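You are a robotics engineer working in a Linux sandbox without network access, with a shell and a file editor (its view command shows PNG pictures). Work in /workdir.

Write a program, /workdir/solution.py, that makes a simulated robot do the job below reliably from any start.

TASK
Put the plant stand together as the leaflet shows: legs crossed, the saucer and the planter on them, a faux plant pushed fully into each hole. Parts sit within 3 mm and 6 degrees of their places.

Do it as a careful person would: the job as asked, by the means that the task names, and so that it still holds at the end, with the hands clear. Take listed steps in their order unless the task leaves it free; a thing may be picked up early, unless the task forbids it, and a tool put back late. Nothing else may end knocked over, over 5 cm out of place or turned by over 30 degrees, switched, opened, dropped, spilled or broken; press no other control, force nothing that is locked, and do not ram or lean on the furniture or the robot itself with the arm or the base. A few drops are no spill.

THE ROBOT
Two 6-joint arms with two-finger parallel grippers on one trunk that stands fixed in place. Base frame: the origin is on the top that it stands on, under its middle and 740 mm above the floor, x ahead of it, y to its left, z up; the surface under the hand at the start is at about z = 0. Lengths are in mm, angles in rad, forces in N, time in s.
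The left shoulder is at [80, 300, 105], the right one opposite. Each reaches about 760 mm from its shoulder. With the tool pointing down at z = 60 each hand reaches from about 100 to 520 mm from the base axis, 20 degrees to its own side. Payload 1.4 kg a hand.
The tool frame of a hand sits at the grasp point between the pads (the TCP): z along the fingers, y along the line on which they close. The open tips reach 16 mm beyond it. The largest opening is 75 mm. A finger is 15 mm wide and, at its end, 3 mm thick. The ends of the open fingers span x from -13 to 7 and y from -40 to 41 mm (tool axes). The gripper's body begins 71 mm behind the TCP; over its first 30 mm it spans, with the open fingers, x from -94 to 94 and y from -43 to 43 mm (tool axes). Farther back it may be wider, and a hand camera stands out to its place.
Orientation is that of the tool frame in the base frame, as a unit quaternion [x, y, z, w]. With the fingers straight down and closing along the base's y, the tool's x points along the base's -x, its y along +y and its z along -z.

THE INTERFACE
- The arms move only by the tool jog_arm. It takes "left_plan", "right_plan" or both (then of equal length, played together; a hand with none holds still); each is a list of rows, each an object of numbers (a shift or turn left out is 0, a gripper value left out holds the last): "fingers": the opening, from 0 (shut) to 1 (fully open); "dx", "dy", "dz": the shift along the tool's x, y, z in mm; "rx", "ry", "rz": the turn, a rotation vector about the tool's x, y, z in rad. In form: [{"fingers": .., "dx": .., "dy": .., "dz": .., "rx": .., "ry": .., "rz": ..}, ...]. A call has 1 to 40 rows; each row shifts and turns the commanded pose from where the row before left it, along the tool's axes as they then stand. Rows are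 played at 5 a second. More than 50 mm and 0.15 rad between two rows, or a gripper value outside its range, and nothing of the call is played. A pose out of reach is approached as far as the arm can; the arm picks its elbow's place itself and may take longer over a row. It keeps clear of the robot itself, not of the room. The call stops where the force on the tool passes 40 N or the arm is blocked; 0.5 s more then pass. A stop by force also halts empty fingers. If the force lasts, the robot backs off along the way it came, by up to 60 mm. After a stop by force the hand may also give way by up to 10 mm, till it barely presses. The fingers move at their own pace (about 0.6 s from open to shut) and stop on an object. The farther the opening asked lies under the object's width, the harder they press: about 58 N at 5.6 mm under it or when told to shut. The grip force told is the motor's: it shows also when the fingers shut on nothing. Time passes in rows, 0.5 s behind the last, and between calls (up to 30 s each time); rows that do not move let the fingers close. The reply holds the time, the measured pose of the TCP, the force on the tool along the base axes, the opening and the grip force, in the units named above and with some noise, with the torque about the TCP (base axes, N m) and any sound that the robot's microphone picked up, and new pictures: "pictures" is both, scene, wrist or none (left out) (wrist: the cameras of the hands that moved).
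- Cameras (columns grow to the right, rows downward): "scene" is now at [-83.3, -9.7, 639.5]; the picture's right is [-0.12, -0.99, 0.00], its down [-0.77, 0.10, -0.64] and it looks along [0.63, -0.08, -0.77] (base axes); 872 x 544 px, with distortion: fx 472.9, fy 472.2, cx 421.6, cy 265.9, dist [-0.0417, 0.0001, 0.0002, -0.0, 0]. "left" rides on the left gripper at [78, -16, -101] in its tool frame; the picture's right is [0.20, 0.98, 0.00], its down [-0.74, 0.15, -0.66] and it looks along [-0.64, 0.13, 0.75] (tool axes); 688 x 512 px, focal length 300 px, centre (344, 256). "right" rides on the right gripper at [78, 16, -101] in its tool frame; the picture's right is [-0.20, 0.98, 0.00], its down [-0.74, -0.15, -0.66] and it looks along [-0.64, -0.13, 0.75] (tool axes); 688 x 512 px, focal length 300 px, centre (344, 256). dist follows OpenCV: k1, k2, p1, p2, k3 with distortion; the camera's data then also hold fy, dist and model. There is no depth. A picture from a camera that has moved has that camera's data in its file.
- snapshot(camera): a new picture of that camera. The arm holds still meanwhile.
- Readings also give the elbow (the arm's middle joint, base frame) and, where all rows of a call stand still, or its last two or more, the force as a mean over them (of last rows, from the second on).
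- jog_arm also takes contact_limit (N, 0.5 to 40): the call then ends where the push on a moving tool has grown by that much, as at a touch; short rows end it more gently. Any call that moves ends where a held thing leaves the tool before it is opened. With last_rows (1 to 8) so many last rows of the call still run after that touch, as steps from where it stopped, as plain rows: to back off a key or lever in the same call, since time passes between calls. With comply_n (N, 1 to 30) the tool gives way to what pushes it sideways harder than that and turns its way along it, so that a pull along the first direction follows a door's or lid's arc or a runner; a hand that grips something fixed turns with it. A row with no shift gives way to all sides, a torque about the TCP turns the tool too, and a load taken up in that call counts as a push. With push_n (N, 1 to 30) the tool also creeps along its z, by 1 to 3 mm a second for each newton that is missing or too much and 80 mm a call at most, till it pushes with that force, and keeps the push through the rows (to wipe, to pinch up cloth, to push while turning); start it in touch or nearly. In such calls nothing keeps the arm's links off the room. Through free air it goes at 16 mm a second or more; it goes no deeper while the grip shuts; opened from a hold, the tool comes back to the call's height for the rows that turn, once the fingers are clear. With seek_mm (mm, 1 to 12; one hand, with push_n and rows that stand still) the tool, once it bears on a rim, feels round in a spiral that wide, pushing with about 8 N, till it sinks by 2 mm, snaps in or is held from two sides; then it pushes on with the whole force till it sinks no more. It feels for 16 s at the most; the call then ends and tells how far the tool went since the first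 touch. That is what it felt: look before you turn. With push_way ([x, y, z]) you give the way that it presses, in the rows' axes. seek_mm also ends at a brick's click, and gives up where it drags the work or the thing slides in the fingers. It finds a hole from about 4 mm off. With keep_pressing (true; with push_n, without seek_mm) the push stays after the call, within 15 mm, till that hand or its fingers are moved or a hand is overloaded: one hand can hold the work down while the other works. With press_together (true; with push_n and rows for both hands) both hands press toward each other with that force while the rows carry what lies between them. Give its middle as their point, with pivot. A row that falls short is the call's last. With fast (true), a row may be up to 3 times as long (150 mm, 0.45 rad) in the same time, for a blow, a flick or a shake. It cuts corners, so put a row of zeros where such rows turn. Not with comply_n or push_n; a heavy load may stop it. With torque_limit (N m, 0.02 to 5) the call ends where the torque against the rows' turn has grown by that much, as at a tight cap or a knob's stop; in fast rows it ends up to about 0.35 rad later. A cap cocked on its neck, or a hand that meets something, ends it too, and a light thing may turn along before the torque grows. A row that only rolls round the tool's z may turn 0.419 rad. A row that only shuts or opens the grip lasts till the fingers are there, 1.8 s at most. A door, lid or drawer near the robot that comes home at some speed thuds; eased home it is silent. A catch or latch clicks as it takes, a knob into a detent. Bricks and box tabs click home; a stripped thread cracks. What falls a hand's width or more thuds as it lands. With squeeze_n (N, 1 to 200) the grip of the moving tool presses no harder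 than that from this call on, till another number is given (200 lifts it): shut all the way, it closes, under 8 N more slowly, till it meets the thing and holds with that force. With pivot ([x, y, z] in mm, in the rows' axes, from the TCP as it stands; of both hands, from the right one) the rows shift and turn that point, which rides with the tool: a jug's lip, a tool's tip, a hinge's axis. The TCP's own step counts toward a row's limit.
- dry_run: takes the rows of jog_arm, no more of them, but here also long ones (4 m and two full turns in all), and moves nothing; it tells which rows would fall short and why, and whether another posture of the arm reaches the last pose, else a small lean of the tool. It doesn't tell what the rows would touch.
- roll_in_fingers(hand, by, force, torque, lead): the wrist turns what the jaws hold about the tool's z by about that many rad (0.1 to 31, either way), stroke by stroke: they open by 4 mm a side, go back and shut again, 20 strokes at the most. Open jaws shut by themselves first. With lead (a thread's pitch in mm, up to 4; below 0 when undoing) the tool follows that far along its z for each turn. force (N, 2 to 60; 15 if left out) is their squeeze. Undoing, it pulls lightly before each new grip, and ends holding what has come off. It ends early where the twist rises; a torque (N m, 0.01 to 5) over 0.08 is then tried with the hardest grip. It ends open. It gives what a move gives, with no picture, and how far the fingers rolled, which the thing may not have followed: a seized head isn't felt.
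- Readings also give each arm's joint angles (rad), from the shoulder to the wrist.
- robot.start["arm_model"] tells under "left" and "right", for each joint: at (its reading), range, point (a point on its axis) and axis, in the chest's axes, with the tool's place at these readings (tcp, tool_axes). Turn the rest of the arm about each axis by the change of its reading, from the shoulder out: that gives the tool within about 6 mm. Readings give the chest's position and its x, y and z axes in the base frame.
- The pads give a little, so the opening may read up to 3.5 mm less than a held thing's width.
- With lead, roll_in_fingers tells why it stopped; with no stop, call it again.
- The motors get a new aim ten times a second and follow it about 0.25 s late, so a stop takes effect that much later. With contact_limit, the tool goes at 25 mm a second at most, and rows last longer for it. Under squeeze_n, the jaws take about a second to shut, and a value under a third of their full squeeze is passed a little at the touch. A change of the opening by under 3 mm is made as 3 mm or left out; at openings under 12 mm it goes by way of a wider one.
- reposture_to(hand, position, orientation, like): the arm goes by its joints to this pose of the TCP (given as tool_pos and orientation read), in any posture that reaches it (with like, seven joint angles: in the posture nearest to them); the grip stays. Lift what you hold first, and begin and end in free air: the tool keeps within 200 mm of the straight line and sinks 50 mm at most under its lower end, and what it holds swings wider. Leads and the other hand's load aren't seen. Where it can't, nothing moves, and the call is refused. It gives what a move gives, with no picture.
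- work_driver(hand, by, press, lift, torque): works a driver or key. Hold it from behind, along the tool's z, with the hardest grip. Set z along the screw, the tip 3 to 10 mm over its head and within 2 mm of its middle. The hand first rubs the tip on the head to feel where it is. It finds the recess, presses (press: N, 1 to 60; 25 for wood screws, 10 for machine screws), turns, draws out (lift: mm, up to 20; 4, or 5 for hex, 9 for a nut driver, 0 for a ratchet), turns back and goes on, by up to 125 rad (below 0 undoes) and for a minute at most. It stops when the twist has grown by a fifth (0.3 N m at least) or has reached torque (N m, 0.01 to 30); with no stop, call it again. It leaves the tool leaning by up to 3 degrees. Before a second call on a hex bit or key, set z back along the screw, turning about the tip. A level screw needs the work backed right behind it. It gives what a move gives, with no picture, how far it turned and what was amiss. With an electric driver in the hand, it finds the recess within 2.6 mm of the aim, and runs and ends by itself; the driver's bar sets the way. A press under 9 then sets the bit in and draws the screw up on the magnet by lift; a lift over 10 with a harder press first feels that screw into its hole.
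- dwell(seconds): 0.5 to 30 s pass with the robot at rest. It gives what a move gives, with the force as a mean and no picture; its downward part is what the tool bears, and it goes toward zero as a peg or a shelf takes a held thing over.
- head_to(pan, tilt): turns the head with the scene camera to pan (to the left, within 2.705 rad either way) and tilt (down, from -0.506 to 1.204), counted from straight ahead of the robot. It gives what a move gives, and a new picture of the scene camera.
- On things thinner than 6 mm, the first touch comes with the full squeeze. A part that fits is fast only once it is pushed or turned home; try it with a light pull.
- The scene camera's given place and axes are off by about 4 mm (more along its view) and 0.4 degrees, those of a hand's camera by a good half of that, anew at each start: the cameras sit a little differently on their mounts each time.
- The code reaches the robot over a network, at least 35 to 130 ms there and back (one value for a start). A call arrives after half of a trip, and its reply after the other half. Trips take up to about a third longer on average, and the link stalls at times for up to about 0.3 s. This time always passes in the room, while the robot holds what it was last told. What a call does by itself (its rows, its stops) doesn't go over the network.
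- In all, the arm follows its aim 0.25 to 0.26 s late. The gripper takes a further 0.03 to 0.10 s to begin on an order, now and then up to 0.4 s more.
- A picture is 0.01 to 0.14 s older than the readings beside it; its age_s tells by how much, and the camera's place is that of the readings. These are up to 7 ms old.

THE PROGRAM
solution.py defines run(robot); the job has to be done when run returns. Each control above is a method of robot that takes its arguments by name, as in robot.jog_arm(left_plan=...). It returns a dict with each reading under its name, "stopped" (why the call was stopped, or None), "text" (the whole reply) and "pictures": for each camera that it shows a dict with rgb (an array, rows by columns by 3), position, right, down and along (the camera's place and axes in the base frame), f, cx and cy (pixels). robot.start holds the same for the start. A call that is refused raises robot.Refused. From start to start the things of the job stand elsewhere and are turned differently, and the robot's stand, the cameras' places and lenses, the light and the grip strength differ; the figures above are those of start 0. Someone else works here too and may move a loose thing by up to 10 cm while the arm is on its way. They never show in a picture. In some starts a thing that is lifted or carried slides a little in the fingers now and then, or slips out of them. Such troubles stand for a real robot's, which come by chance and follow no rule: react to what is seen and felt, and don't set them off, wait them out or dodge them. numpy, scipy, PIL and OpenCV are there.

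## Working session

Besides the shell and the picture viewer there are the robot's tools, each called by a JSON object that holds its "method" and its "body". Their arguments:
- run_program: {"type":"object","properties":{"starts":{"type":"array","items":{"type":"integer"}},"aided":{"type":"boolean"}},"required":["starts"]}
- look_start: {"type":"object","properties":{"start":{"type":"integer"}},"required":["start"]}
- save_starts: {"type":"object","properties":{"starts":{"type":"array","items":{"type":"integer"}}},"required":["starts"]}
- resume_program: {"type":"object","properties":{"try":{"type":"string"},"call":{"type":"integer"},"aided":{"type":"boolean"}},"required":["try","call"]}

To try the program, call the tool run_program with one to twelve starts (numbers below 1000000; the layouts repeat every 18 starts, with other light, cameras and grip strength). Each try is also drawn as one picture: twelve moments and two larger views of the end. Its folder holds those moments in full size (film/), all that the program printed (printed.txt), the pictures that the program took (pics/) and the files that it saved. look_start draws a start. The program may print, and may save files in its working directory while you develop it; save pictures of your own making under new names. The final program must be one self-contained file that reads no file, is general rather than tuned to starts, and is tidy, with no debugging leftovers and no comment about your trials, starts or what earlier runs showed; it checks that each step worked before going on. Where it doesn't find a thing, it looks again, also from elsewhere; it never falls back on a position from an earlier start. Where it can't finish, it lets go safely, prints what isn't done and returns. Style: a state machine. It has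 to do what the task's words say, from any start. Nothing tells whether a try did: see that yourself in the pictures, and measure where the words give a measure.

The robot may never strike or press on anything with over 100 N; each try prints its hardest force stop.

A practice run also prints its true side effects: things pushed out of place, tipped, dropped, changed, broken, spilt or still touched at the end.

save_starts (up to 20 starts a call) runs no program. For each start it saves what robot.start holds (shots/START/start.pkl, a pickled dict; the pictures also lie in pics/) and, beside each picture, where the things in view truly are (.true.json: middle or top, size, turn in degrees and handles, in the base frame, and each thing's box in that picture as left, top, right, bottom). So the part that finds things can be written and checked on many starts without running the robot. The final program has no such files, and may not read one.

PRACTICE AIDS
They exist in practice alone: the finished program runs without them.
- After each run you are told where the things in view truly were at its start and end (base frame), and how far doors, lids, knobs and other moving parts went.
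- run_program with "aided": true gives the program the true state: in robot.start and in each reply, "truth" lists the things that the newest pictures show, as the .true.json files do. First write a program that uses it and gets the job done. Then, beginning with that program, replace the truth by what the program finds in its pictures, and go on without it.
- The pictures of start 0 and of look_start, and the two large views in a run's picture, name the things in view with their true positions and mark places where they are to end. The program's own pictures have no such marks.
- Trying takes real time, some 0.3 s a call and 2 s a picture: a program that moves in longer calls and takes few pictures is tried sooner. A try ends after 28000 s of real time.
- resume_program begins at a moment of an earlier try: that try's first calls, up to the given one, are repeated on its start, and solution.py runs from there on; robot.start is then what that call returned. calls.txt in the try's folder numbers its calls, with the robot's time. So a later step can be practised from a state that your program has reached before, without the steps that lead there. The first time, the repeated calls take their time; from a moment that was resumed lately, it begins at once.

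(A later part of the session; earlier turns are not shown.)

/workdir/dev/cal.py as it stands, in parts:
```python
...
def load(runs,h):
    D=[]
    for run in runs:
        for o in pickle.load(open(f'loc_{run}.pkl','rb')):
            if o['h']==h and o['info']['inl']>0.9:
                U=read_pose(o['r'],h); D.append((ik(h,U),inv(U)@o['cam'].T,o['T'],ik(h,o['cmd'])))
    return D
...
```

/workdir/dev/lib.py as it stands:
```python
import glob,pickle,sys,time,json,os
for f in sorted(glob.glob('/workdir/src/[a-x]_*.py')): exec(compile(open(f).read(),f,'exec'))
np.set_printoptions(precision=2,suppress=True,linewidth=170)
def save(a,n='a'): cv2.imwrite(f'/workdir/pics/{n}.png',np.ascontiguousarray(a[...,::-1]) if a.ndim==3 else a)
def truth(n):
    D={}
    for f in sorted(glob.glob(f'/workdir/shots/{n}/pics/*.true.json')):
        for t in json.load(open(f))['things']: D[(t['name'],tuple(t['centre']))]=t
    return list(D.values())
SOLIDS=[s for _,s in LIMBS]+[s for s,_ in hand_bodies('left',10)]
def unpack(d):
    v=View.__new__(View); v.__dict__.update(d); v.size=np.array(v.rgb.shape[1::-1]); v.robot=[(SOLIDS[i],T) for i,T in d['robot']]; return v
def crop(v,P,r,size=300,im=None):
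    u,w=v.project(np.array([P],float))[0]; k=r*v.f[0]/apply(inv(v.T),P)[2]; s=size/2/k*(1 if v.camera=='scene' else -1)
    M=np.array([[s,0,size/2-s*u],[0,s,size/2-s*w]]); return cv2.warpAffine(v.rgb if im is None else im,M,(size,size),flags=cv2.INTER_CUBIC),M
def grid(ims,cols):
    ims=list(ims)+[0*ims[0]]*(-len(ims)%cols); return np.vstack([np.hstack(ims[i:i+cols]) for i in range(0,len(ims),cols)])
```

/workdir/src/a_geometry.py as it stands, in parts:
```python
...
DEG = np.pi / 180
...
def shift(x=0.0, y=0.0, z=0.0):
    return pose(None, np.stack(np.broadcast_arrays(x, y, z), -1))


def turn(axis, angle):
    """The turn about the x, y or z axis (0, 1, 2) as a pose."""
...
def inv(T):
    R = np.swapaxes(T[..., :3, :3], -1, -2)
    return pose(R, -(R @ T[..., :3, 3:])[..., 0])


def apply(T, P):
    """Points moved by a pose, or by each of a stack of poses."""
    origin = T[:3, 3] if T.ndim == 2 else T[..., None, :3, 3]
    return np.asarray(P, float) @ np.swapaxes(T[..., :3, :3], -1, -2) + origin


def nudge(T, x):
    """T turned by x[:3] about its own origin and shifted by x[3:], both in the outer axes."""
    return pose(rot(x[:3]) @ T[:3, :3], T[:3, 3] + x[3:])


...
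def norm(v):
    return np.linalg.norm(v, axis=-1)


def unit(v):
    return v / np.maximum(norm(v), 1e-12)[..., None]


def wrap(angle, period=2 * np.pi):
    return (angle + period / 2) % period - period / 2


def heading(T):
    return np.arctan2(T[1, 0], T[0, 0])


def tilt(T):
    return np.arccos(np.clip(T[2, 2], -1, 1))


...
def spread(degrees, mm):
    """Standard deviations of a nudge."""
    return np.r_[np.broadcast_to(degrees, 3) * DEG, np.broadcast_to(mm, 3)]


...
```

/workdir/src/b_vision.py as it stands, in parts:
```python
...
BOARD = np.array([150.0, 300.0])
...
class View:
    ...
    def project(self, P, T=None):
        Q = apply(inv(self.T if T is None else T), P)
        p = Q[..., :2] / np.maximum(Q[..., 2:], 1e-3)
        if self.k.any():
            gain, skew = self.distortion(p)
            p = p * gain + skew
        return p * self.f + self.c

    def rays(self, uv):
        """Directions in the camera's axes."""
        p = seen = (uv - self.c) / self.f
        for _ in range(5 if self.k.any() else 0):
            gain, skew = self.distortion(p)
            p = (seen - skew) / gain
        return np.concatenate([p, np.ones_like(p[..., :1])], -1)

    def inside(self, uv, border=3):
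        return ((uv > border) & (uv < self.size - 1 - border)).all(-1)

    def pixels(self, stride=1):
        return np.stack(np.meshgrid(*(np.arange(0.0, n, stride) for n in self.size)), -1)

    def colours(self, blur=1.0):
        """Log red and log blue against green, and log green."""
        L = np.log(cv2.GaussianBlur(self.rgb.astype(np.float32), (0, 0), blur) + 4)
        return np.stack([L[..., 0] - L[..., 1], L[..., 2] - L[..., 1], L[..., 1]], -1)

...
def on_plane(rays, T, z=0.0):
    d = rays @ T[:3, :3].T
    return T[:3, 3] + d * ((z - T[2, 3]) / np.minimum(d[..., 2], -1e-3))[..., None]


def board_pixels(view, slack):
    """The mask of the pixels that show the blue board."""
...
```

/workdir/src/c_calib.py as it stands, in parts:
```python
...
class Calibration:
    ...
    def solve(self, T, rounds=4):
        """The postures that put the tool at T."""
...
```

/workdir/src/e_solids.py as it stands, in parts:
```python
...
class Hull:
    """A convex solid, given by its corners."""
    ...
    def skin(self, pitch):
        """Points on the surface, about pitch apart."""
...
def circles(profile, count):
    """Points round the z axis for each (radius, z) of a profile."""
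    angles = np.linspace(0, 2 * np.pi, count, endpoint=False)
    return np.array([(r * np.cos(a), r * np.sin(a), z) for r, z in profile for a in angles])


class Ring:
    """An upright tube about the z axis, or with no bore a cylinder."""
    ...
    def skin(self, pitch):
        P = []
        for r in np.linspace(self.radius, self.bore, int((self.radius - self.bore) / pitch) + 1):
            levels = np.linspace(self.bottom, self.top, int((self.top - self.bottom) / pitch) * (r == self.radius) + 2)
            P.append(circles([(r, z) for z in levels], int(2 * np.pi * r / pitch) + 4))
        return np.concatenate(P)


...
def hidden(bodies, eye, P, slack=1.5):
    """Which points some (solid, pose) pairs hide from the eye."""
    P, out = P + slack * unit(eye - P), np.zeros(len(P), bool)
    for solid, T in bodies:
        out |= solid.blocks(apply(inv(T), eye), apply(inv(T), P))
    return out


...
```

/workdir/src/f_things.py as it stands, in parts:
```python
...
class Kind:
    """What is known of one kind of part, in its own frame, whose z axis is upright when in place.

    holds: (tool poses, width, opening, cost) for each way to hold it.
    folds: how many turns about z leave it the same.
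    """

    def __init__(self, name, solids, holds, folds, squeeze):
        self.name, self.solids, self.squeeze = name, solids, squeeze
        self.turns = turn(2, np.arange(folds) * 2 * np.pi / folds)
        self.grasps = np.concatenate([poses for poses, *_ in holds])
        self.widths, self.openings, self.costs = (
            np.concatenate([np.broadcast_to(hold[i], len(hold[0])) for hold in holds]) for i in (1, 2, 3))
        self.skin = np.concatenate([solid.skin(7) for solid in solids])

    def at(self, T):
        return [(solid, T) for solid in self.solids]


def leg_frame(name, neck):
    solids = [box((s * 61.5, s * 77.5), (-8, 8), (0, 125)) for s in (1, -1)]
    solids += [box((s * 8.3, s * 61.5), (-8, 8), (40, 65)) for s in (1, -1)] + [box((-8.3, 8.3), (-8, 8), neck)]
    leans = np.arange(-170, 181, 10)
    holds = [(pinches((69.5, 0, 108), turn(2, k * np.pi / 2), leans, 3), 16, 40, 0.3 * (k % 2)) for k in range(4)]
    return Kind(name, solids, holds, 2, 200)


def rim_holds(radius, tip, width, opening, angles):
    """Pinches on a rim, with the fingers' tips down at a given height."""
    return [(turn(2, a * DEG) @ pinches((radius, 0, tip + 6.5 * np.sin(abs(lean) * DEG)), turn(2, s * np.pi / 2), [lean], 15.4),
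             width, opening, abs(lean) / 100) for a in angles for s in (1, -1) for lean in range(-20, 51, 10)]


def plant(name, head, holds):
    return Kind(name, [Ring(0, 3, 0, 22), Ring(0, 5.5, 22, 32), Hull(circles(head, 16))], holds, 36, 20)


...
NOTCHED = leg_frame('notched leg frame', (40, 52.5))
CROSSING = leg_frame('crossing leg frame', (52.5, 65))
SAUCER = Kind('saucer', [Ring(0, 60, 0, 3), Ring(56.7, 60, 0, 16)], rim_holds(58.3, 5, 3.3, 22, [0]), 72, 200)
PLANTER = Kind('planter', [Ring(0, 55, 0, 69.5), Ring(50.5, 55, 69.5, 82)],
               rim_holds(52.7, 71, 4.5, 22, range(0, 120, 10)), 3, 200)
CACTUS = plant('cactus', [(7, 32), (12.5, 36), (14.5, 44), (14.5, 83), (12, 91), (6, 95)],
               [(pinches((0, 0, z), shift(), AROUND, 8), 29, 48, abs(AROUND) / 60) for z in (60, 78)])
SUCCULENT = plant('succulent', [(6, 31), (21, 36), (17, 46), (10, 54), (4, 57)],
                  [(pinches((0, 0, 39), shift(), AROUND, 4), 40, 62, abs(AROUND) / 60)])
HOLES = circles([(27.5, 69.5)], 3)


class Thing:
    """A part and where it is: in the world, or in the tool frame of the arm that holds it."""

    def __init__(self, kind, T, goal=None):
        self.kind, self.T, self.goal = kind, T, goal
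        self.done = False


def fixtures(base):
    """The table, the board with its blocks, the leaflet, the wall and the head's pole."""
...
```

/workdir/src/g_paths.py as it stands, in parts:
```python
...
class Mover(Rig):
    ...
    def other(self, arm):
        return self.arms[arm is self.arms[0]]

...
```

{"method": "run_program", "body": {"starts": [0,2,3,4,5,6,7,8,9,10,12,13], "aided": true}}

```text
start 0: the program ran to its end; ended at 107 s after 41 calls; force stops 0; side effects: none; picture: runs/020_start0/film.png
truly, at the start (base frame, mm): crossing leg frame middle [428.0, -197.0, 69.0], turned 0.0 degrees; gilt saucer middle [266.0, 264.0, 14.0], turned 158.0 degrees; white planter middle [435.0, 290.0, 47.0], turned 170.0 degrees; faux cactus middle [436.0, 11.0, 21.0], turned 13.0 degrees; faux succulent middle [256.0, -356.0, 29.0], turned 55.0 degrees; faux succulent middle [124.0, -200.0, 29.0], turned 85.0 degrees; plant stand leaflet middle [638.0, 262.0, 133.0], turned -90.0 degrees; notched leg frame middle [368.0, 3.0, 69.0], turned -90.0 degrees; planter project board middle [368.0, 3.0, 15.0], turned -90.0 degrees
truly, at the end (base frame, mm): crossing leg frame middle [428.0, -197.0, 69.0], turned 0.0 degrees; gilt saucer middle [266.0, 264.0, 14.0], turned 158.0 degrees; white planter middle [435.0, 290.0, 47.0], turned 170.0 degrees; faux cactus middle [436.0, 11.0, 21.0], turned 13.0 degrees; faux succulent middle [256.0, -356.0, 29.0], turned 55.0 degrees; faux succulent middle [124.0, -200.0, 29.0], turned 85.0 degrees; notched leg frame middle [368.0, 3.0, 69.0], turned -90.0 degrees; plant stand leaflet middle [638.0, 262.0, 133.0], turned -90.0 degrees; planter project board middle [368.0, 3.0, 15.0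], turned -90.0 degrees
left 8 rms [0.05 0.05 0.08 0.32 0.32 0.36] base [ 0.3 -1.1 -0.1 -2.8  0.9 -2.6]
right 8 rms [0.08 0.09 0.1  0.44 0.31 0.77] base [ 0.4 -0.1  0.8 12.5  4.2 -8.7]

start 2: the program ran to its end; ended at 116 s after 42 calls; force stops 0; side effects: none; picture: runs/020_start2/film.png
truly, at the start (base frame, mm): crossing leg frame middle [428.0, -97.0, 69.0], turned 0.0 degrees; gilt saucer middle [253.0, 346.0, 14.0], turned 144.0 degrees; white planter middle [434.0, 372.0, 47.0], turned -95.0 degrees; faux cactus middle [455.0, 140.0, 21.0], turned 173.0 degrees; faux succulent middle [276.0, -281.0, 29.0], turned 11.0 degrees; faux succulent middle [166.0, -133.0, 29.0], turned -34.0 degrees; notched leg frame middle [368.0, 103.0, 69.0], turned -90.0 degrees; plant stand leaflet middle [638.0, 355.0, 133.0], turned -90.0 degrees; planter project board middle [368.0, 103.0, 15.0], turned -90.0 degrees
truly, at the end (base frame, mm): crossing leg frame middle [428.0, -97.0, 69.0], turned 0.0 degrees; gilt saucer middle [253.0, 346.0, 14.0], turned 144.0 degrees; white planter middle [434.0, 372.0, 47.0], turned -95.0 degrees; faux cactus middle [455.0, 140.0, 21.0], turned 173.0 degrees; faux succulent middle [276.0, -281.0, 29.0], turned 11.0 degrees; faux succulent middle [166.0, -133.0, 29.0], turned -34.0 degrees; notched leg frame middle [368.0, 103.0, 69.0], turned -90.0 degrees; planter project board middle [368.0, 103.0, 15.0], turned -90.0 degrees; plant stand leaflet middle [638.0, 355.0, 133.0], turned -90.0 degrees
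left 8 rms [0.13 0.18 0.13 0.89 0.91 0.54] base [  0.2  -0.6  -0.2 -14.7   0.3  -4.3]
right 8 rms [0.1  0.1  0.08 0.46 0.8  0.39] base [ 0.1 -0.2  0.8 -6.6  2.1 -4. ]

start 3: the program ran to its end; ended at 101 s after 41 calls; force stops 0; side effects: none; picture: runs/020_start3/film.png
truly, at the start (base frame, mm): crossing leg frame middle [428.0, -97.0, 69.0], turned 0.0 degrees; gilt saucer middle [261.0, 337.0, 14.0], turned 4.0 degrees; white planter middle [445.0, 398.0, 47.0], turned 51.0 degrees; faux cactus middle [470.0, -56.0, 21.0], turned 130.0 degrees; faux succulent middle [216.0, -229.0, 29.0], turned -108.0 degrees; faux succulent middle [196.0, -125.0, 29.0], turned -53.0 degrees; notched leg frame middle [368.0, 103.0, 69.0], turned -90.0 degrees; planter project board middle [368.0, 103.0, 15.0], turned -90.0 degrees; plant stand leaflet middle [638.0, 362.0, 133.0], turned -90.0 degrees
truly, at the end (base frame, mm): crossing leg frame middle [428.0, -97.0, 69.0], turned 0.0 degrees; gilt saucer middle [261.0, 337.0, 14.0], turned 4.0 degrees; white planter middle [445.0, 398.0, 47.0], turned 51.0 degrees; faux cactus middle [470.0, -56.0, 21.0], turned 130.0 degrees; faux succulent middle [216.0, -229.0, 29.0], turned -108.0 degrees; faux succulent middle [196.0, -125.0, 29.0], turned -53.0 degrees; notched leg frame middle [368.0, 103.0, 69.0], turned -90.0 degrees; planter project board middle [368.0, 103.0, 15.0], turned -90.0 degrees; plant stand leaflet middle [638.0, 362.0, 133.0], turned -90.0 degrees
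left 8 rms [0.05 0.15 0.09 0.42 0.57 0.44] base [  0.6   0.3  -0.1 -17.5   4.3  -1.9]
right 8 rms [0.12 0.05 0.07 0.41 0.35 0.47] base [  0.3  -0.9  -0.2 -10.9  -1.8  -2.9]

start 4: the program ran to its end; ended at 111 s after 42 calls; force stops 0; side effects: none; picture: runs/020_start4/film.png
truly, at the start (base frame, mm): crossing leg frame middle [428.0, -97.0, 69.0], turned 0.0 degrees; gilt saucer middle [277.0, 349.0, 14.0], turned 62.0 degrees; white planter middle [452.0, 301.0, 47.0], turned -134.0 degrees; faux cactus middle [260.0, 231.0, 21.0], turned 125.0 degrees; faux succulent middle [222.0, -77.0, 35.0], turned -109.0 degrees; faux succulent middle [166.0, -170.0, 28.0], turned 143.0 degrees; notched leg frame middle [368.0, 103.0, 69.0], turned -90.0 degrees; planter project board middle [368.0, 103.0, 15.0], turned -90.0 degrees; plant stand leaflet middle [649.0, 367.0, 133.0], turned -90.0 degrees
truly, at the end (base frame, mm): crossing leg frame middle [428.0, -97.0, 69.0], turned 0.0 degrees; gilt saucer middle [277.0, 349.0, 14.0], turned 62.0 degrees; white planter middle [452.0, 301.0, 47.0], turned -134.0 degrees; faux cactus middle [260.0, 231.0, 21.0], turned 125.0 degrees; faux succulent middle [222.0, -77.0, 35.0], turned -109.0 degrees; faux succulent middle [166.0, -170.0, 28.0], turned 143.0 degrees; notched leg frame middle [368.0, 103.0, 69.0], turned -90.0 degrees; planter project board middle [368.0, 103.0, 15.0], turned -90.0 degrees; plant stand leaflet middle [649.0, 367.0, 133.0], turned -90.0 degrees
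left 8 rms [0.09 0.08 0.1  0.42 0.35 0.34] base [-0.4 -0.   0.3 -9.5 -4.7 -6. ]
right 8 rms [0.14 0.11 0.1  0.75 0.36 0.65] base [-0.6 -0.9 -0.1 11.1 -3.2 -0.9]

start 5: the program ran to its end; ended at 121 s after 43 calls; force stops 0; side effects: none; picture: runs/020_start5/film.png
truly, at the start (base frame, mm): crossing leg frame middle [428.0, 3.0, 69.0], turned 0.0 degrees; gilt saucer middle [247.0, 374.0, 14.0], turned -134.0 degrees; white planter middle [442.0, 472.0, 47.0], turned 41.0 degrees; faux cactus middle [480.0, 236.0, 21.0], turned -106.0 degrees; faux succulent middle [133.0, -9.0, 28.0], turned -122.0 degrees; faux succulent middle [118.0, -88.0, 29.0], turned 88.0 degrees; notched leg frame middle [368.0, 203.0, 69.0], turned -90.0 degrees; planter project board middle [368.0, 203.0, 15.0], turned -90.0 degrees; plant stand leaflet middle [638.0, 462.0, 133.0], turned -90.0 degrees
truly, at the end (base frame, mm): crossing leg frame middle [428.0, 3.0, 69.0], turned 0.0 degrees; gilt saucer middle [247.0, 374.0, 14.0], turned -134.0 degrees; white planter middle [442.0, 472.0, 47.0], turned 41.0 degrees; faux cactus middle [480.0, 236.0, 21.0], turned -106.0 degrees; faux succulent middle [133.0, -9.0, 28.0], turned -122.0 degrees; faux succulent middle [118.0, -88.0, 29.0], turned 88.0 degrees; notched leg frame middle [368.0, 203.0, 69.0], turned -90.0 degrees; planter project board middle [368.0, 203.0, 15.0], turned -90.0 degrees; plant stand leaflet middle [638.0, 462.0, 133.0], turned -90.0 degrees
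left 8 rms [0.08 0.07 0.03 0.38 0.47 0.22] base [-0.2 -1.1 -0.1  8.   1.1 -4.9]
right 8 rms [0.08 0.08 0.08 0.42 0.4  0.5 ] base [ 0.3 -1.4 -1.  -5.8  2.2 -4. ]

start 6: the program ran to its end; ended at 106 s after 41 calls; force stops 0; side effects: none; picture: runs/020_start6/film.png
truly, at the start (base frame, mm): crossing leg frame middle [428.0, -97.0, 69.0], turned 0.0 degrees; gilt saucer middle [289.0, 321.0, 14.0], turned 72.0 degrees; white planter middle [457.0, 216.0, 47.0], turned 101.0 degrees; faux cactus middle [357.0, -16.0, 21.0], turned 115.0 degrees; faux succulent middle [145.0, -206.0, 29.0], turned 110.0 degrees; faux succulent middle [165.0, -80.0, 29.0], turned 83.0 degrees; notched leg frame middle [368.0, 103.0, 69.0], turned -90.0 degrees; planter project board middle [368.0, 103.0, 15.0], turned -90.0 degrees; plant stand leaflet middle [647.0, 291.0, 133.0], turned -89.0 degrees
truly, at the end (base frame, mm): crossing leg frame middle [428.0, -97.0, 69.0], turned 0.0 degrees; gilt saucer middle [289.0, 321.0, 14.0], turned 72.0 degrees; white planter middle [457.0, 216.0, 47.0], turned 101.0 degrees; faux cactus middle [357.0, -16.0, 21.0], turned 115.0 degrees; faux succulent middle [145.0, -206.0, 29.0], turned 110.0 degrees; faux succulent middle [165.0, -80.0, 29.0], turned 83.0 degrees; notched leg frame middle [368.0, 103.0, 69.0], turned -90.0 degrees; planter project board middle [368.0, 103.0, 15.0], turned -90.0 degrees; plant stand leaflet middle [647.0, 291.0, 133.0], turned -89.0 degrees
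left 8 rms [0.09 0.09 0.06 0.52 0.76 0.27] base [ 0.4 -0.7 -1.1 -5.5 -5.4 -1.6]
right 8 rms [0.09 0.11 0.06 0.6  0.4  0.34] base [ 1.  -1.   0.4 12.7 -1.9 -9.7]

start 7: the program ran to its end; ended at 99 s after 38 calls; force stops 0; side effects: none; picture: runs/020_start7/film.png
truly, at the start (base frame, mm): crossing leg frame middle [428.0, -297.0, 69.0], turned 0.0 degrees; gilt saucer middle [278.0, 107.0, 14.0], turned 38.0 degrees; white planter middle [448.0, 118.0, 47.0], turned -90.0 degrees; faux cactus middle [319.0, -98.0, 21.0], turned 36.0 degrees; faux succulent middle [225.0, -324.0, 35.0], turned 83.0 degrees; notched leg frame middle [368.0, -97.0, 69.0], turned -90.0 degrees; planter project board middle [368.0, -97.0, 15.0], turned -90.0 degrees; plant stand leaflet middle [649.0, 178.0, 133.0], turned -91.0 degrees
truly, at the end (base frame, mm): crossing leg frame middle [428.0, -297.0, 69.0], turned 0.0 degrees; gilt saucer middle [278.0, 107.0, 14.0], turned 38.0 degrees; white planter middle [448.0, 118.0, 47.0], turned -90.0 degrees; faux cactus middle [319.0, -98.0, 21.0], turned 36.0 degrees; faux succulent middle [225.0, -324.0, 35.0], turned 83.0 degrees; faux succulent middle [153.0, -349.0, 29.0], turned -156.0 degrees; notched leg frame middle [368.0, -97.0, 69.0], turned -90.0 degrees; planter project board middle [368.0, -97.0, 15.0], turned -90.0 degrees
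left 8 rms [0.13 0.13 0.06 0.77 0.96 0.64] base [-0.3 -1.1  1.   5.1 -1.8 -2.5]
right 6 rms [0.03 0.06 0.07 0.11 0.27 0.83] base [ 0.2 -0.4 -0.3 -1.9  0.7 -0.4]

start 8: the program ran to its end; ended at 106 s after 38 calls; force stops 0; side effects: none; picture: runs/020_start8/film.png
truly, at the start (base frame, mm): crossing leg frame middle [378.0, -147.0, 69.0], turned 0.0 degrees; gilt saucer middle [238.0, 228.0, 14.0], turned -90.0 degrees; white planter middle [398.0, 268.0, 47.0], turned -90.0 degrees; faux cactus middle [220.0, 94.0, 21.0], turned 54.0 degrees; faux succulent middle [148.0, -178.0, 27.0], turned 50.0 degrees; faux succulent middle [221.0, -253.0, 29.0], turned 91.0 degrees; plant stand leaflet middle [594.0, 285.0, 133.0], turned -90.0 degrees; notched leg frame middle [318.0, 53.0, 69.0], turned -90.0 degrees; planter project board middle [318.0, 53.0, 15.0], turned -90.0 degrees
truly, at the end (base frame, mm): crossing leg frame middle [378.0, -147.0, 69.0], turned 0.0 degrees; gilt saucer middle [238.0, 228.0, 14.0], turned -90.0 degrees; white planter middle [398.0, 268.0, 47.0], turned -90.0 degrees; faux cactus middle [220.0, 94.0, 21.0], turned 54.0 degrees; faux succulent middle [148.0, -178.0, 27.0], turned 50.0 degrees; faux succulent middle [221.0, -253.0, 29.0], turned 91.0 degrees; notched leg frame middle [318.0, 53.0, 69.0], turned -90.0 degrees; plant stand leaflet middle [594.0, 285.0, 133.0], turned -90.0 degrees; planter project board middle [318.0, 53.0, 15.0], turned -90.0 degrees
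left 7 rms [0.06 0.1  0.08 0.34 0.54 0.31] base [ 0.3 -0.9  0.3 -0.   0.1 -4.7]
right 7 rms [0.08 0.1  0.07 0.52 0.34 0.57] base [  0.4  -0.8   0.7 -16.   -1.5  -1.7]

start 9: the program ran to its end; ended at 101 s after 40 calls; force stops 0; side effects: none; picture: runs/020_start9/film.png
truly, at the start (base frame, mm): crossing leg frame middle [428.0, -297.0, 69.0], turned 0.0 degrees; gilt saucer middle [266.0, 83.0, 14.0], turned 128.0 degrees; white planter middle [423.0, 108.0, 47.0], turned 178.0 degrees; faux cactus middle [485.0, -30.0, 21.0], turned -109.0 degrees; faux succulent middle [150.0, -445.0, 29.0], turned 3.0 degrees; faux succulent middle [184.0, -279.0, 29.0], turned -130.0 degrees; notched leg frame middle [368.0, -97.0, 69.0], turned -90.0 degrees; planter project board middle [368.0, -97.0, 15.0], turned -90.0 degrees; plant stand leaflet middle [638.0, 162.0, 133.0], turned -90.0 degrees
truly, at the end (base frame, mm): crossing leg frame middle [428.0, -297.0, 69.0], turned 0.0 degrees; gilt saucer middle [266.0, 83.0, 14.0], turned 128.0 degrees; white planter middle [423.0, 108.0, 47.0], turned 178.0 degrees; faux cactus middle [485.0, -30.0, 21.0], turned -109.0 degrees; faux succulent middle [150.0, -445.0, 29.0], turned 3.0 degrees; faux succulent middle [184.0, -279.0, 29.0], turned -130.0 degrees; notched leg frame middle [368.0, -97.0, 69.0], turned -90.0 degrees; planter project board middle [368.0, -97.0, 15.0], turned -90.0 degrees
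left 8 rms [0.07 0.11 0.06 0.63 0.61 0.41] base [ 0.1 -1.1  1.4 -9.   3.9 -1.5]
right 7 rms [0.06 0.12 0.06 0.73 0.26 0.49] base [ 0.3 -1.5  0.7  2.4  3.2 -5. ]

start 10: the program ran to its end; ended at 106 s after 41 calls; force stops 0; side effects: none; picture: runs/020_start10/film.png
truly, at the start (base frame, mm): crossing leg frame middle [428.0, -97.0, 69.0], turned 0.0 degrees; gilt saucer middle [288.0, 278.0, 14.0], turned -90.0 degrees; white planter middle [452.0, 378.0, 47.0], turned 36.0 degrees; faux cactus middle [511.0, 55.0, 21.0], turned -24.0 degrees; faux succulent middle [69.0, -93.0, 28.0], turned 105.0 degrees; faux succulent middle [243.0, -143.0, 35.0], turned -53.0 degrees; notched leg frame middle [368.0, 103.0, 69.0], turned -90.0 degrees; planter project board middle [368.0, 103.0, 15.0], turned -90.0 degrees; plant stand leaflet middle [638.0, 362.0, 133.0], turned -90.0 degrees
truly, at the end (base frame, mm): crossing leg frame middle [428.0, -97.0, 69.0], turned 0.0 degrees; gilt saucer middle [288.0, 278.0, 14.0], turned -90.0 degrees; white planter middle [452.0, 378.0, 47.0], turned 36.0 degrees; faux cactus middle [511.0, 55.0, 21.0], turned -24.0 degrees; faux succulent middle [69.0, -93.0, 28.0], turned 105.0 degrees; faux succulent middle [243.0, -143.0, 35.0], turned -53.0 degrees; notched leg frame middle [368.0, 103.0, 69.0], turned -90.0 degrees; planter project board middle [368.0, 103.0, 15.0], turned -90.0 degrees; plant stand leaflet middle [638.0, 362.0, 133.0], turned -90.0 degrees
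left 8 rms [0.04 0.08 0.11 0.26 0.37 0.29] base [-0.2 -1.4 -0.3 -1.  -7.  -2.7]
right 8 rms [0.09 0.08 0.08 0.5  0.46 0.38] base [-0.  -0.9  0.1 10.3 -7.1 -3.9]

start 12: the program ran to its end; ended at 112 s after 43 calls; force stops 0; side effects: none; picture: runs/020_start12/film.png
truly, at the start (base frame, mm): crossing leg frame middle [428.0, -97.0, 69.0], turned 0.0 degrees; gilt saucer middle [259.0, 291.0, 14.0], turned 15.0 degrees; white planter middle [448.0, 335.0, 47.0], turned 113.0 degrees; faux cactus middle [404.0, -35.0, 21.0], turned -121.0 degrees; faux succulent middle [271.0, -267.0, 29.0], turned 58.0 degrees; faux succulent middle [119.0, -106.0, 29.0], turned 144.0 degrees; notched leg frame middle [368.0, 103.0, 69.0], turned -90.0 degrees; planter project board middle [368.0, 103.0, 15.0], turned -90.0 degrees; plant stand leaflet middle [650.0, 356.0, 133.0], turned -90.0 degrees
truly, at the end (base frame, mm): crossing leg frame middle [428.0, -97.0, 69.0], turned 0.0 degrees; gilt saucer middle [259.0, 291.0, 14.0], turned 15.0 degrees; white planter middle [448.0, 335.0, 47.0], turned 113.0 degrees; faux cactus middle [404.0, -35.0, 21.0], turned -121.0 degrees; faux succulent middle [271.0, -267.0, 29.0], turned 58.0 degrees; faux succulent middle [119.0, -106.0, 29.0], turned 144.0 degrees; notched leg frame middle [368.0, 103.0, 69.0], turned -90.0 degrees; planter project board middle [368.0, 103.0, 15.0], turned -90.0 degrees; plant stand leaflet middle [650.0, 356.0, 133.0], turned -90.0 degrees
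left 8 rms [0.06 0.07 0.06 0.65 0.61 0.36] base [ 0.3 -0.8  0.5  1.9  5.6  3.2]
right 8 rms [0.08 0.09 0.07 0.39 0.39 0.32] base [ 0.5 -1.  -0.  -2.4 -0.2  0.3]

start 13: the program ran to its end; ended at 136 s after 44 calls; force stops 0; side effects: none; picture: runs/020_start13/film.png
truly, at the start (base frame, mm): crossing leg frame middle [428.0, -97.0, 69.0], turned 0.0 degrees; gilt saucer middle [289.0, 354.0, 14.0], turned 75.0 degrees; white planter middle [433.0, 331.0, 47.0], turned 89.0 degrees; faux cactus middle [307.0, 108.0, 21.0], turned -16.0 degrees; faux succulent middle [144.0, -159.0, 29.0], turned -74.0 degrees; faux succulent middle [110.0, -73.0, 29.0], turned -101.0 degrees; notched leg frame middle [368.0, 103.0, 69.0], turned -90.0 degrees; planter project board middle [368.0, 103.0, 15.0], turned -90.0 degrees; plant stand leaflet middle [642.0, 348.0, 133.0], turned -91.0 degrees
truly, at the end (base frame, mm): crossing leg frame middle [428.0, -97.0, 69.0], turned 0.0 degrees; gilt saucer middle [289.0, 354.0, 14.0], turned 75.0 degrees; white planter middle [433.0, 331.0, 47.0], turned 89.0 degrees; faux cactus middle [307.0, 108.0, 21.0], turned -16.0 degrees; faux succulent middle [144.0, -159.0, 29.0], turned -74.0 degrees; faux succulent middle [110.0, -73.0, 29.0], turned -101.0 degrees; notched leg frame middle [368.0, 103.0, 69.0], turned -90.0 degrees; planter project board middle [368.0, 103.0, 15.0], turned -90.0 degrees; plant stand leaflet middle [642.0, 348.0, 133.0], turned -91.0 degrees
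left 8 rms [0.04 0.07 0.07 0.46 0.56 0.23] base [ 0.  -0.8  0.6  1.4  4.9 -1.1]
right 8 rms [0.07 0.06 0.06 0.21 0.37 0.6 ] base [-0.  -0.2 -1.1  6.5 -1.4 -4.5]
```

```bash
cd /workdir/dev; cat >> lib.py <<'EOF'
KINDS={'notched leg frame':(NOTCHED,62.5),'crossing leg frame':(CROSSING,62.5),'gilt saucer':(SAUCER,8),'white planter':(PLANTER,41),'faux cactus':(CACTUS,49),'faux succulent':(SUCCULENT,28.5)}
def from_truth(t,mat):
    kind,h=KINDS[t['name']]; c=np.array(t['centre'])-[mat[0],mat[1],6]
    T=shift(*c)@turn(2,(t['yaw']+(90 if kind is PLANTER else 0))*DEG)@turn(0,t['tilt']*DEG)@shift(z=-h)
    if not t['tilt'] and T[2,3]<3: T[2,3]=0 if T[2,3]>-3 else -6
    return Thing(kind,T)
def survey(n,run='020'):
    D=pickle.load(open(f'/workdir/runs/{run}_start{n}/survey.pkl','rb')); T=D['truth']; T=T['things'] if isinstance(T,dict) else T
    mat=[t for t in T if 'board' in t['name']][0]['centre']
    return [unpack(d) for d in D['views']],[from_truth(t,mat) for t in T if t['name'] in KINDS],D['base']
STARTS=[0,2,3,4,5,6,7,8,9,10,12,13]
EOF
cat > v1.py <<'EOF'
from lib import *
S={}; rng=np.random.default_rng(0)
for n in STARTS:
    V,things,base=survey(n)
    for v in V:
        C=v.colours(0.8); m=board_pixels(v,5)
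        if m.sum()<1000: print('no board',n,v.camera); continue
        ref=np.median(C[m],0); C=C-ref; eye=v.T[:3,3]; bodies=[b for t in things for b in t.kind.at(t.T)]+v.robot+fixtures(base)[2:]
        uv=rng.uniform(4,v.size-5,(1500,2)); P=on_plane(v.rays(uv),v.T,0); ok=~hidden(bodies,eye,P)&(P[:,0]>-330)&(P[:,0]<200)&(abs(P[:,1])<450)
        on=(abs(P[:,:2])<BOARD-5).all(1); off=(abs(P[:,:2])>BOARD+10).any(1)
        get=lambda uv:C[uv[:,1].round().astype(int),uv[:,0].round().astype(int)]
        S.setdefault('mat',[]).append(get(uv[ok&on])); S.setdefault('table',[]).append(get(uv[ok&off]))
        S.setdefault('robot',[]).append(get(uv[hidden(v.robot,eye,P)&(v.rgb[uv[:,1].astype(int),uv[:,0].astype(int)].max(1)<90)])[:100])
        for t in things:
            if t.kind is SUCCULENT and tilt(t.T)>.1: continue
            mask=np.zeros(v.size[::-1],np.uint8)
            for s in t.kind.solids:
                if apply(inv(v.T)@t.T,s.corners)[:,2].min()>20: cv2.fillConvexPoly(mask,cv2.convexHull(v.project(apply(t.T,s.corners)).round().astype(np.int32)),1)
            mask=cv2.erode(mask,np.ones((5,5))); uv=np.argwhere(mask)[:,::-1]*1.
            if len(uv)<20: continue
            uv=uv[rng.choice(len(uv),200)]; d=unit(v.rays(uv)@v.T[:3,:3].T); P=eye+d*norm(t.T[:3,3]+[0,0,20]-eye)
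            ok=~hidden([b for b in bodies if b[1] is not t.T],eye,P,10)
            S.setdefault(t.kind.name.split()[-1],[]).append(get(uv[ok]))
S={k:np.concatenate(v) for k,v in S.items()}; pickle.dump(S,open('col.pkl','wb'))
ims=[]
for j,(lo,hi) in ((1,(-1.8,.4)),(2,(-2.5,1))):
  for k,s in S.items():
    H=np.histogram2d(s[:,j],s[:,0],(220,200),[(lo,hi),(-.9,1.1)])[0][::-1]; H=(255-255*np.log1p(H)/np.log1p(H.max())).astype(np.uint8); H=np.dstack([H]*3).copy()
    for x in (-.5,0,.5): H[:,int((x+.9)*100)]=(255,200,200) if x else (255,0,0)
    for y in np.arange(-2,1,.5):
        if lo<y<hi: H[int((hi-y)/(hi-lo)*220)]=(255,200,200) if y else (255,0,0)
    cv2.putText(H,k,(5,15),0,.5,(0,0,200)); ims.append(H)
    if j==1: print(k,len(s),np.percentile(s,[5,50,95],axis=0).T.round(2).tolist())
save(grid(ims,len(S)))
EOF
rm -f ../pics/a.png; python v1.py
```

```text
mat 53330 [[-0.02, 0.0, 0.05], [-0.05, -0.0, 0.01], [-0.3, 0.0, 0.22]]
table 45426 [[0.08, 0.18, 0.24], [-0.31, -0.25, -0.05], [-0.28, 0.1, 0.36]]
robot 19666 [[0.09, 0.14, 0.21], [-0.2, -0.1, -0.04], [-1.53, -1.0, -0.7]]
saucer 24184 [[0.09, 0.23, 0.48], [-1.47, -0.71, -0.17], [-0.68, 0.08, 0.34]]
planter 24168 [[0.06, 0.12, 0.21], [-0.28, -0.11, -0.05], [-0.43, -0.04, 0.26]]
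frame 58339 [[0.28, 0.39, 0.46], [-0.4, -0.3, -0.18], [-1.2, -0.85, -0.44]]
cactus 25857 [[-0.4, -0.33, -0.04], [-0.53, -0.45, -0.37], [-0.77, -0.39, -0.04]]
succulent 28009 [[-0.14, -0.06, 0.17], [-0.35, -0.24, -0.16], [-0.86, -0.28, 0.12]]
```

View /workdir/pics/a.png

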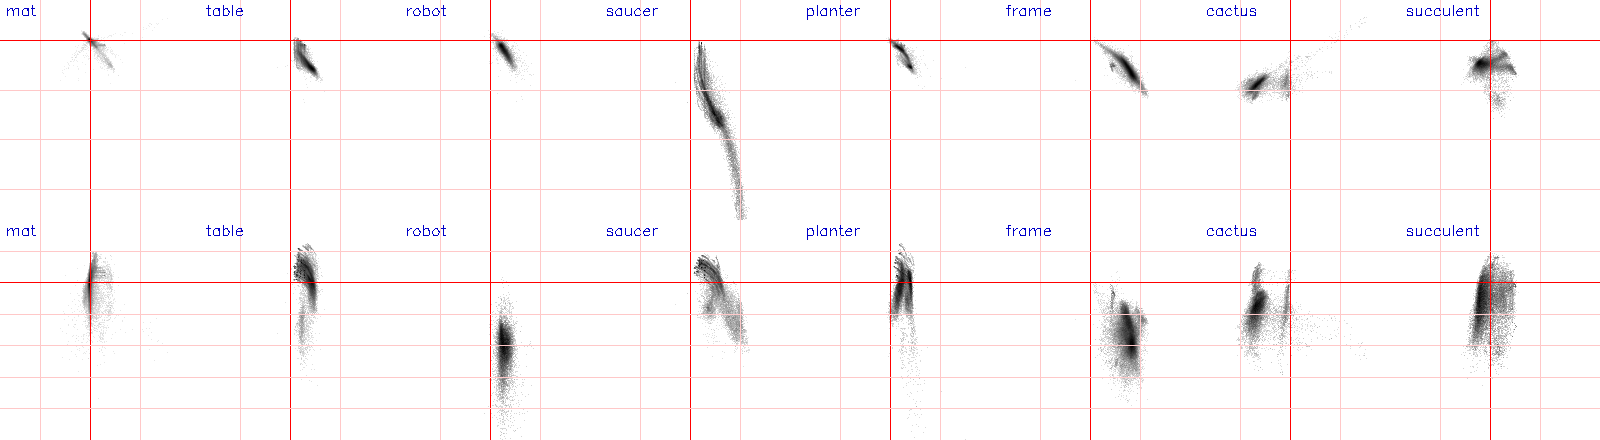

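```bash
cd /workdir/src; python - <<'EOF'
s=open('f_things.py').read()
s=s.replace('''    folds: how many turns about z leave it the same.
    """

    def __init__(self, name, solids, holds, folds, squeeze):
        self.name, self.solids, self.squeeze = name, solids, squeeze
''','''    folds: how many turns about z leave it the same.
    shapes: (corners of a convex piece, colour, roughness) for each piece of its outline.
    tilts: the ways it may lie, as turns about x in degrees.
    """

    def __init__(self, name, solids, shapes, tilts, holds, folds, squeeze):
        self.name, self.solids, self.shapes, self.tilts, self.squeeze = name, solids, shapes, tilts, squeeze
''')
s=s.replace('''        self.skin = np.concatenate([solid.skin(7) for solid in solids])
''','''        self.skin = np.concatenate([solid.skin(7) for solid in solids])
        self.middle = Z * self.skin[:, 2].max() / 2
''')
s=s.replace("return Kind(name, solids, holds, 2, 200)","return Kind(name, solids, [(solid.corners, 'wood', 0.3) for solid in solids], (0, 90, -90, 180), holds, 2, 200)")
s=s.replace('''def plant(name, head, holds):
    return Kind(name, [Ring(0, 3, 0, 22), Ring(0, 5.5, 22, 32), Hull(circles(head, 16))], holds, 36, 20)
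''','''def plant(name, head, roughness, tilts, holds):
    stalk = [Ring(0, 3, 0, 22), Ring(0, 5.5, 22, 32)]
    shapes = [(circles(head, 36), name, roughness)] + [(solid.corners, 'stem', 0.2) for solid in stalk]
    return Kind(name, stalk + [Hull(circles(head, 16))], shapes, tilts, holds, 36, 20)
''')
s=s.replace("SAUCER = Kind('saucer', [Ring(0, 60, 0, 3), Ring(56.7, 60, 0, 16)], rim_holds(58.3, 5, 3.3, 22, [0]), 72, 200)",
"""HOLES = circles([(27.5, 69.5)], 3)
SAUCER = Kind('saucer', [Ring(0, 60, 0, 3), Ring(56.7, 60, 0, 16)], [(circles([(60, 0), (60, 16)], 72), 'gold', 0.2)],
              (0,), rim_holds(58.3, 5, 3.3, 22, [0]), 72, 200)""")
s=s.replace("""               rim_holds(52.7, 71""","""               [(circles([(55, 0), (55, 82)], 72), 'white', 0.3)]
               + [(hole + circles([(6.7, 0)], 24), 'hole', 0.1) for hole in HOLES],
               (0, 90), rim_holds(52.7, 71""")
s=s.replace("(12, 91), (6, 95)],\n","(12, 91), (6, 95)], 0.7, (90,),\n").replace("(10, 54), (4, 57)],\n","(10, 54), (4, 57)], 2.0, (0, 70, 125, 170),\n")
s=s.replace("HOLES = circles([(27.5, 69.5)], 3)\n\n\nclass Thing","\n\nclass Thing")
open('f_things.py','w').write(s)
EOF
cat > h_find.py <<'EOF'
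# ---------------------------------------------------------------- finding parts

def ramp(x, low, high):
    return np.clip((x - low) / (high - low), 0, 1)


def likeness(colour, tints):
    """How much tints, which count from the board's own, look like a colour: 0 to 1."""
    red, blue, light = np.moveaxis(tints, -1, 0)
    lime = -red - blue
    return {'wood': lambda: ramp(red, 0.2, 0.29) * ramp(lime, 0.22, 0.12) * ramp(light, -0.1, -0.4),
            'gold': lambda: ramp(lime, 0.14, 0.28) * ramp(red, 0.02, 0.08),
            'white': lambda: ramp(red, 0.03, 0.07) * ramp(blue, -0.22, -0.16) * ramp(light, -0.9, -0.65),
            'hole': lambda: ramp(light, -0.4, -0.9),
            'cactus': lambda: ramp(lime, 0.3, 0.45) * ramp(red, -0.1, -0.2),
            'succulent': lambda: ramp(lime, 0.1, 0.2) * ramp(red, 0.1, 0.04) * ramp(red, -0.28, -0.18) * ramp(blue, -0.44, -0.36),
            'stem': lambda: ramp(lime, 0.18, 0.32) * ramp(red, 0.16, 0.09) * ramp(red, -0.22, -0.14)}[colour]()


def read(image, uv):
    """An image's values between its pixels."""
    return cv2.remap(image, uv.reshape(len(uv), -1, 2).astype(np.float32), None, cv2.INTER_LINEAR,
                     borderMode=cv2.BORDER_REPLICATE).reshape(uv.shape[:-1] + image.shape[2:])


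def outline(kind, T, view, bodies):
    """The visible outline of a part: points, their pixels, outward normals and shape numbers."""
    found, polygons = [], []
    for k, (corners, colour, _) in enumerate(kind.shapes):
        P = apply(T, corners)
        if apply(inv(view.T), P)[:, 2].min() < 15:
            continue
        uv = view.project(P)
        order = cv2.convexHull(uv.astype(np.float32), returnPoints=False).ravel()
        following = np.roll(order, -1)
        sides = uv[following] - uv[order]
        normals, lengths = unit(sides)[:, ::-1] * [1, -1], np.cumsum(norm(sides))
        along = np.arange(1, lengths[-1], np.clip(lengths[-1] / 40, 2, 6 + lengths[-1] / 400))
        i = np.searchsorted(lengths, along)
        share = ((lengths[i] - along) / norm(sides)[i])[:, None]
        found.append(np.c_[share * P[order[i]] + (1 - share) * P[following[i]], normals[i], 0 * along + k])
        if colour != 'hole':
            polygons.append((k, normals, (normals * uv[order]).sum(1)))
    found = np.concatenate(found + [np.zeros((0, 6))])
    P, normals, shapes = found[:, :3], found[:, 3:5], found[:, 5].astype(int)
    uv, holes = view.project(P), np.array([colour == 'hole' for _, colour, _ in kind.shapes])[shapes]
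    keep = view.inside(uv, 5)
    for k, sides, limits in polygons:
        keep &= holes | (shapes == k) | ((uv + 2.5 * normals) @ sides.T > limits).any(1)
    keep[holes] &= ~hidden(kind.at(T), view.T[:3, 3], P[holes] + T[:3, 2] * 0.1)
    keep[keep] = ~hidden(bodies, view.T[:3, 3], P[keep])
    return P[keep], uv[keep], normals[keep], shapes[keep]


def colour_edges(view, colour, uv, normals, reach):
    """How far along each normal a colour ends, and how clearly."""
    steps = np.arange(-reach - 3, reach + 3.1, 0.5)
    line = uv[:, None] + steps[:, None] * normals[:, None]
    tangents = normals[:, None, ::-1] * [1, -1]
    rgb = sum(read(view.smooth, line + s * tangents) for s in (-1, 0, 1)) / 3
    like = likeness(colour, read(view.tints, line))
    slope = norm(rgb[:, 2:] - rgb[:, :-2])
    middle = slope[:, 5:-5]
    inner, outer = (like[:, :-12] + like[:, 2:-10]) / 2, (like[:, 12:] + like[:, 10:-2]) / 2
    clear = inner * (1 - 0.8 * outer) * middle / (middle + 6) * (middle >= slope[:, 4:-6]) * (middle >= slope[:, 6:-4])
    k = np.argmax(clear * middle**0.25 * (1 - 0.6 * (steps[6:-6] / (reach + 0.5))**2), 1)
    rows = np.arange(len(k))
    a, b, c = (slope[rows, k + i] for i in (4, 5, 6))
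    return steps[k + 6] + np.clip(0.25 * (a - c) / np.minimum(a - 2 * b + c, -1e-9), -0.5, 0.5), clear[rows, k]


class Guess:
    """A part's pose T, and how far it may be off as a nudge in the axes of a pivot."""

    def __init__(self, kind, T, pivot, doubt):
        self.kind, self.pivot, self.doubt = kind, pivot, doubt
        self.local, self.x = inv(pivot) @ T, np.zeros(6)
        self.match = self.visible = 0.0

    @property
    def T(self):
        return self.pivot @ nudge(np.eye(4), self.x) @ self.local


def resting(kind, T, mm=8.0, degrees=10.0):
    """The guess that a part is about where it was, on the same support."""
    steady = tilt(T) < 5 * DEG
    return Guess(kind, T, shift(*apply(T, kind.middle)),
                 spread([0.4, 0.4, degrees] if steady else [3, 3, degrees], [mm, mm, 0.7 if steady else 2]))


def fit_parts(views, guesses, others=(), reaches=(8, 5, 3, 2, 1, 0.7)):
    """Fit the guesses' outlines to the views, whose poses may give a little too.

    reaches: how far to search in each round, in mm. Each guess learns the share of its visible
    outline that matches, and how well it is known. Returns the views' nudges.
    """
    doubts = np.concatenate([item.doubt for item in (*guesses, *views)])
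    x = np.r_[np.concatenate([guess.x for guess in guesses]), np.zeros(6 * len(views))]
    starts = [view.T for view in views]
    for reach in reaches:
        rows, errors, scales, weights, owners = [np.zeros((0, len(x)))], [[]], [[]], [[]], [[]]
        for (i, guess), (j, view) in product(enumerate(guesses), enumerate(views, len(guesses))):
            rest = [body for other in guesses if other is not guess for body in other.kind.at(other.T)]
            P, uv, normals, shapes = outline(guess.kind, guess.T, view, [*view.robot, *others, *rest])
            for k in np.unique(shapes):
                (_, colour, roughness), own = guess.kind.shapes[k], shapes == k
                slope = np.stack([((view.project(P[own] + 0.1 * axis) - uv[own]) * normals[own]).sum(1) * 10
                                  for axis in np.eye(3)], 1)
                size = np.median(norm(slope))
                offset, clear = colour_edges(view, colour, uv[own], normals[own],
                                             np.ceil(np.clip((reach + 1.5 * roughness) * size, 2, 40)))
                J, R = np.zeros((own.sum(), len(x))), guess.pivot[:3, :3]
                J[:, 6 * i:6 * i + 6] = np.c_[np.cross(P[own] - apply(guess.pivot, guess.x[3:]), slope) @ R, slope @ R]
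                J[:, 6 * j:6 * j + 6] = -np.c_[np.cross(P[own] - view.T[:3, 3], slope), slope]
                rows.append(J)
                errors.append(offset)
                scales.append(0 * offset + np.hypot(0.5, size * np.hypot(roughness, reach / 4)))
                weights.append(ramp(clear, 0.05, 0.4))
                owners.append(0 * offset + i)
        J, error, scale, weight, owner = map(np.concatenate, (rows, errors, scales, weights, owners))
        step = np.zeros(len(x))
        for _ in range(6):
            W = J.T * 0.3 * weight / scale**2 / (1 + ((error - J @ step) / (2 * scale))**2)**2
            information = W @ J + np.diag(doubts**-2.0)
            step = np.linalg.solve(information, W @ error - x / doubts**2)
        x = x + step
        for item, part in zip(guesses, x.reshape(-1, 6)):
            item.x = part
        for view, start, part in zip(views, starts, x.reshape(-1, 6)[len(guesses):]):
            view.T = nudge(start, part)
    matched = (weight > 0.3) & (abs(error - J @ step) < 2 * scale)
    for i, (guess, known) in enumerate(zip(guesses, np.sqrt(np.diag(np.linalg.inv(information))).reshape(-1, 6))):
        guess.visible, guess.known = (owner == i).sum(), known
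        guess.match = matched[owner == i].sum() / (guess.visible + 10)
    for view, start in zip(views, starts):
        view.T = start
    return x.reshape(-1, 6)[len(guesses):]
EOF
cd ../dev; cat >> lib.py <<'EOF'
def prepare(V):
    ref={}
    for v in V:
        C=v.colours(0.8); m=board_pixels(v,5); v.tints=C; v.smooth=cv2.GaussianBlur(v.rgb.astype(np.float32),(0,0),.6)
        v.doubt=spread(.05,.3)
        if m.sum()>1000: ref.setdefault(v.camera,[]).append(np.median(C[m],0))
    for v in V: v.tints=(v.tints-np.r_[np.median(ref[v.camera],0)[:2],np.percentile(v.tints[::4,::4,2],75)]).astype(np.float32)
def show(v,guesses,P,r,size=300,others=()):
    im,M=crop(v,P,r,size); f=lambda p:tuple(int(round(x*16)) for x in M@[*p,1])
    for g in guesses:
        rest=[b for o in guesses if o is not g for b in o.kind.at(o.T)]
        Q,uv,n,sh=outline(g.kind,g.T,v,[*v.robot,*rest,*others])
        for k in np.unique(sh):
            o,c=colour_edges(v,g.kind.shapes[k][1],uv[sh==k],n[sh==k],3)
            for p,nn,oo,cc in zip(uv[sh==k],n[sh==k],o,c): cv2.circle(im,f(p),14,(255,0,0) if cc<.15 else (255,255,0) if abs(oo)>1 else (0,0,255),-1,cv2.LINE_AA,4)
    return im
def err(kind,A,B):
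    d=apply(B,kind.middle)-apply(A,kind.middle); return np.r_[d,wrap(heading(B)-heading(A),2*np.pi/len(kind.turns))/DEG*(len(kind.turns)<4),np.arccos(np.clip(A[:3,2]@B[:3,2],-1,1))/DEG]
EOF
cat > v2.py <<'EOF'
from lib import *
rng=np.random.default_rng(0); ims=[]; E={}
for n in STARTS:
    V,things,base=survey(n); prepare(V)
    for t in things:
        if t.kind is SUCCULENT and tilt(t.T)>.1: continue
        others=[b for o in things if o is not t for b in o.kind.at(o.T)]+fixtures(base)[2:]
        g=resting(t.kind,nudge(t.T,spread([0,0,2],[2,2,0])*rng.normal(size=6))); t0=time.time(); x=fit_parts(V,[g],others)
        E.setdefault(t.kind.name,[]).append(np.r_[err(t.kind,t.T,g.T),g.match,g.visible,time.time()-t0])
        if n==int(sys.argv[1]):
            c=apply(g.T,t.kind.middle); vs=sorted(V,key=lambda v:-len(outline(g.kind,g.T,v,v.robot+others)[0]))[:5]
            if t.kind is not NOTCHED: ims+=[show(v,[g],c,norm(t.kind.skin-t.kind.middle).max()*1.05,300,others) for v in vs]
for k,e in E.items(): e=np.array(e); print(k,'\n mean',e.mean(0),'\n std ',e.std(0),'\n max ',abs(e).max(0),'min match',e[:,5].min())
save(grid(ims[:25],5))
EOF
rm -f ../pics/a.png; python v2.py 2
```

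```text
crossing leg frame 
 mean [   0.37   -0.08   -0.38    0.05    0.36    0.87 1107.75    0.62] 
 std  [  0.13   0.1    0.12   0.08   0.17   0.03 164.42   0.09] 
 max  [   0.6     0.27    0.55    0.17    0.73    0.9  1427.      0.83] min match 0.8180300500834724
saucer 
 mean [  0.2    0.55   0.07   0.     1.18   0.75 409.08   0.37] 
 std  [ 0.12  0.24  0.37  0.    0.3   0.06 61.83  0.02] 
 max  [  0.35   0.82   0.83   0.     1.61   0.86 544.     0.39] min match 0.6482758620689655
planter 
 mean [  0.22   0.13  -0.93  -0.03   0.74   0.66 852.25   0.5 ] 
 std  [  0.14   0.22   0.17   0.3    0.17   0.06 188.09   0.06] 
 max  [   0.35    0.62    1.19    0.7     0.96    0.79 1296.      0.64] min match 0.5381026438569206
cactus 
 mean [  0.11   0.19  -0.24   0.     0.55   0.86 679.08   0.47] 
 std  [ 0.48  0.32  0.2   0.    0.21  0.03 90.99  0.03] 
 max  [  0.84   0.7    0.57   0.     0.89   0.9  868.     0.53] min match 0.8062730627306273
succulent 
 mean [  0.39  -0.28   0.3    0.     0.09   0.77 297.45   0.38] 
 std  [ 0.35  0.51  0.3   0.    0.04  0.04 56.97  0.03] 
 max  [  0.94   1.31   0.72   0.     0.2    0.86 384.     0.43] min match 0.6666666666666666
notched leg frame 
 mean [   0.59    0.33   -0.69   -0.04    0.33    0.86 1451.25    0.63] 
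 std  [  0.12   0.32   0.23   0.04   0.13   0.02 110.58   0.04] 
 max  [   0.85    0.75    1.07    0.11    0.65    0.88 1620.      0.7 ] min match 0.8238446081714669
```

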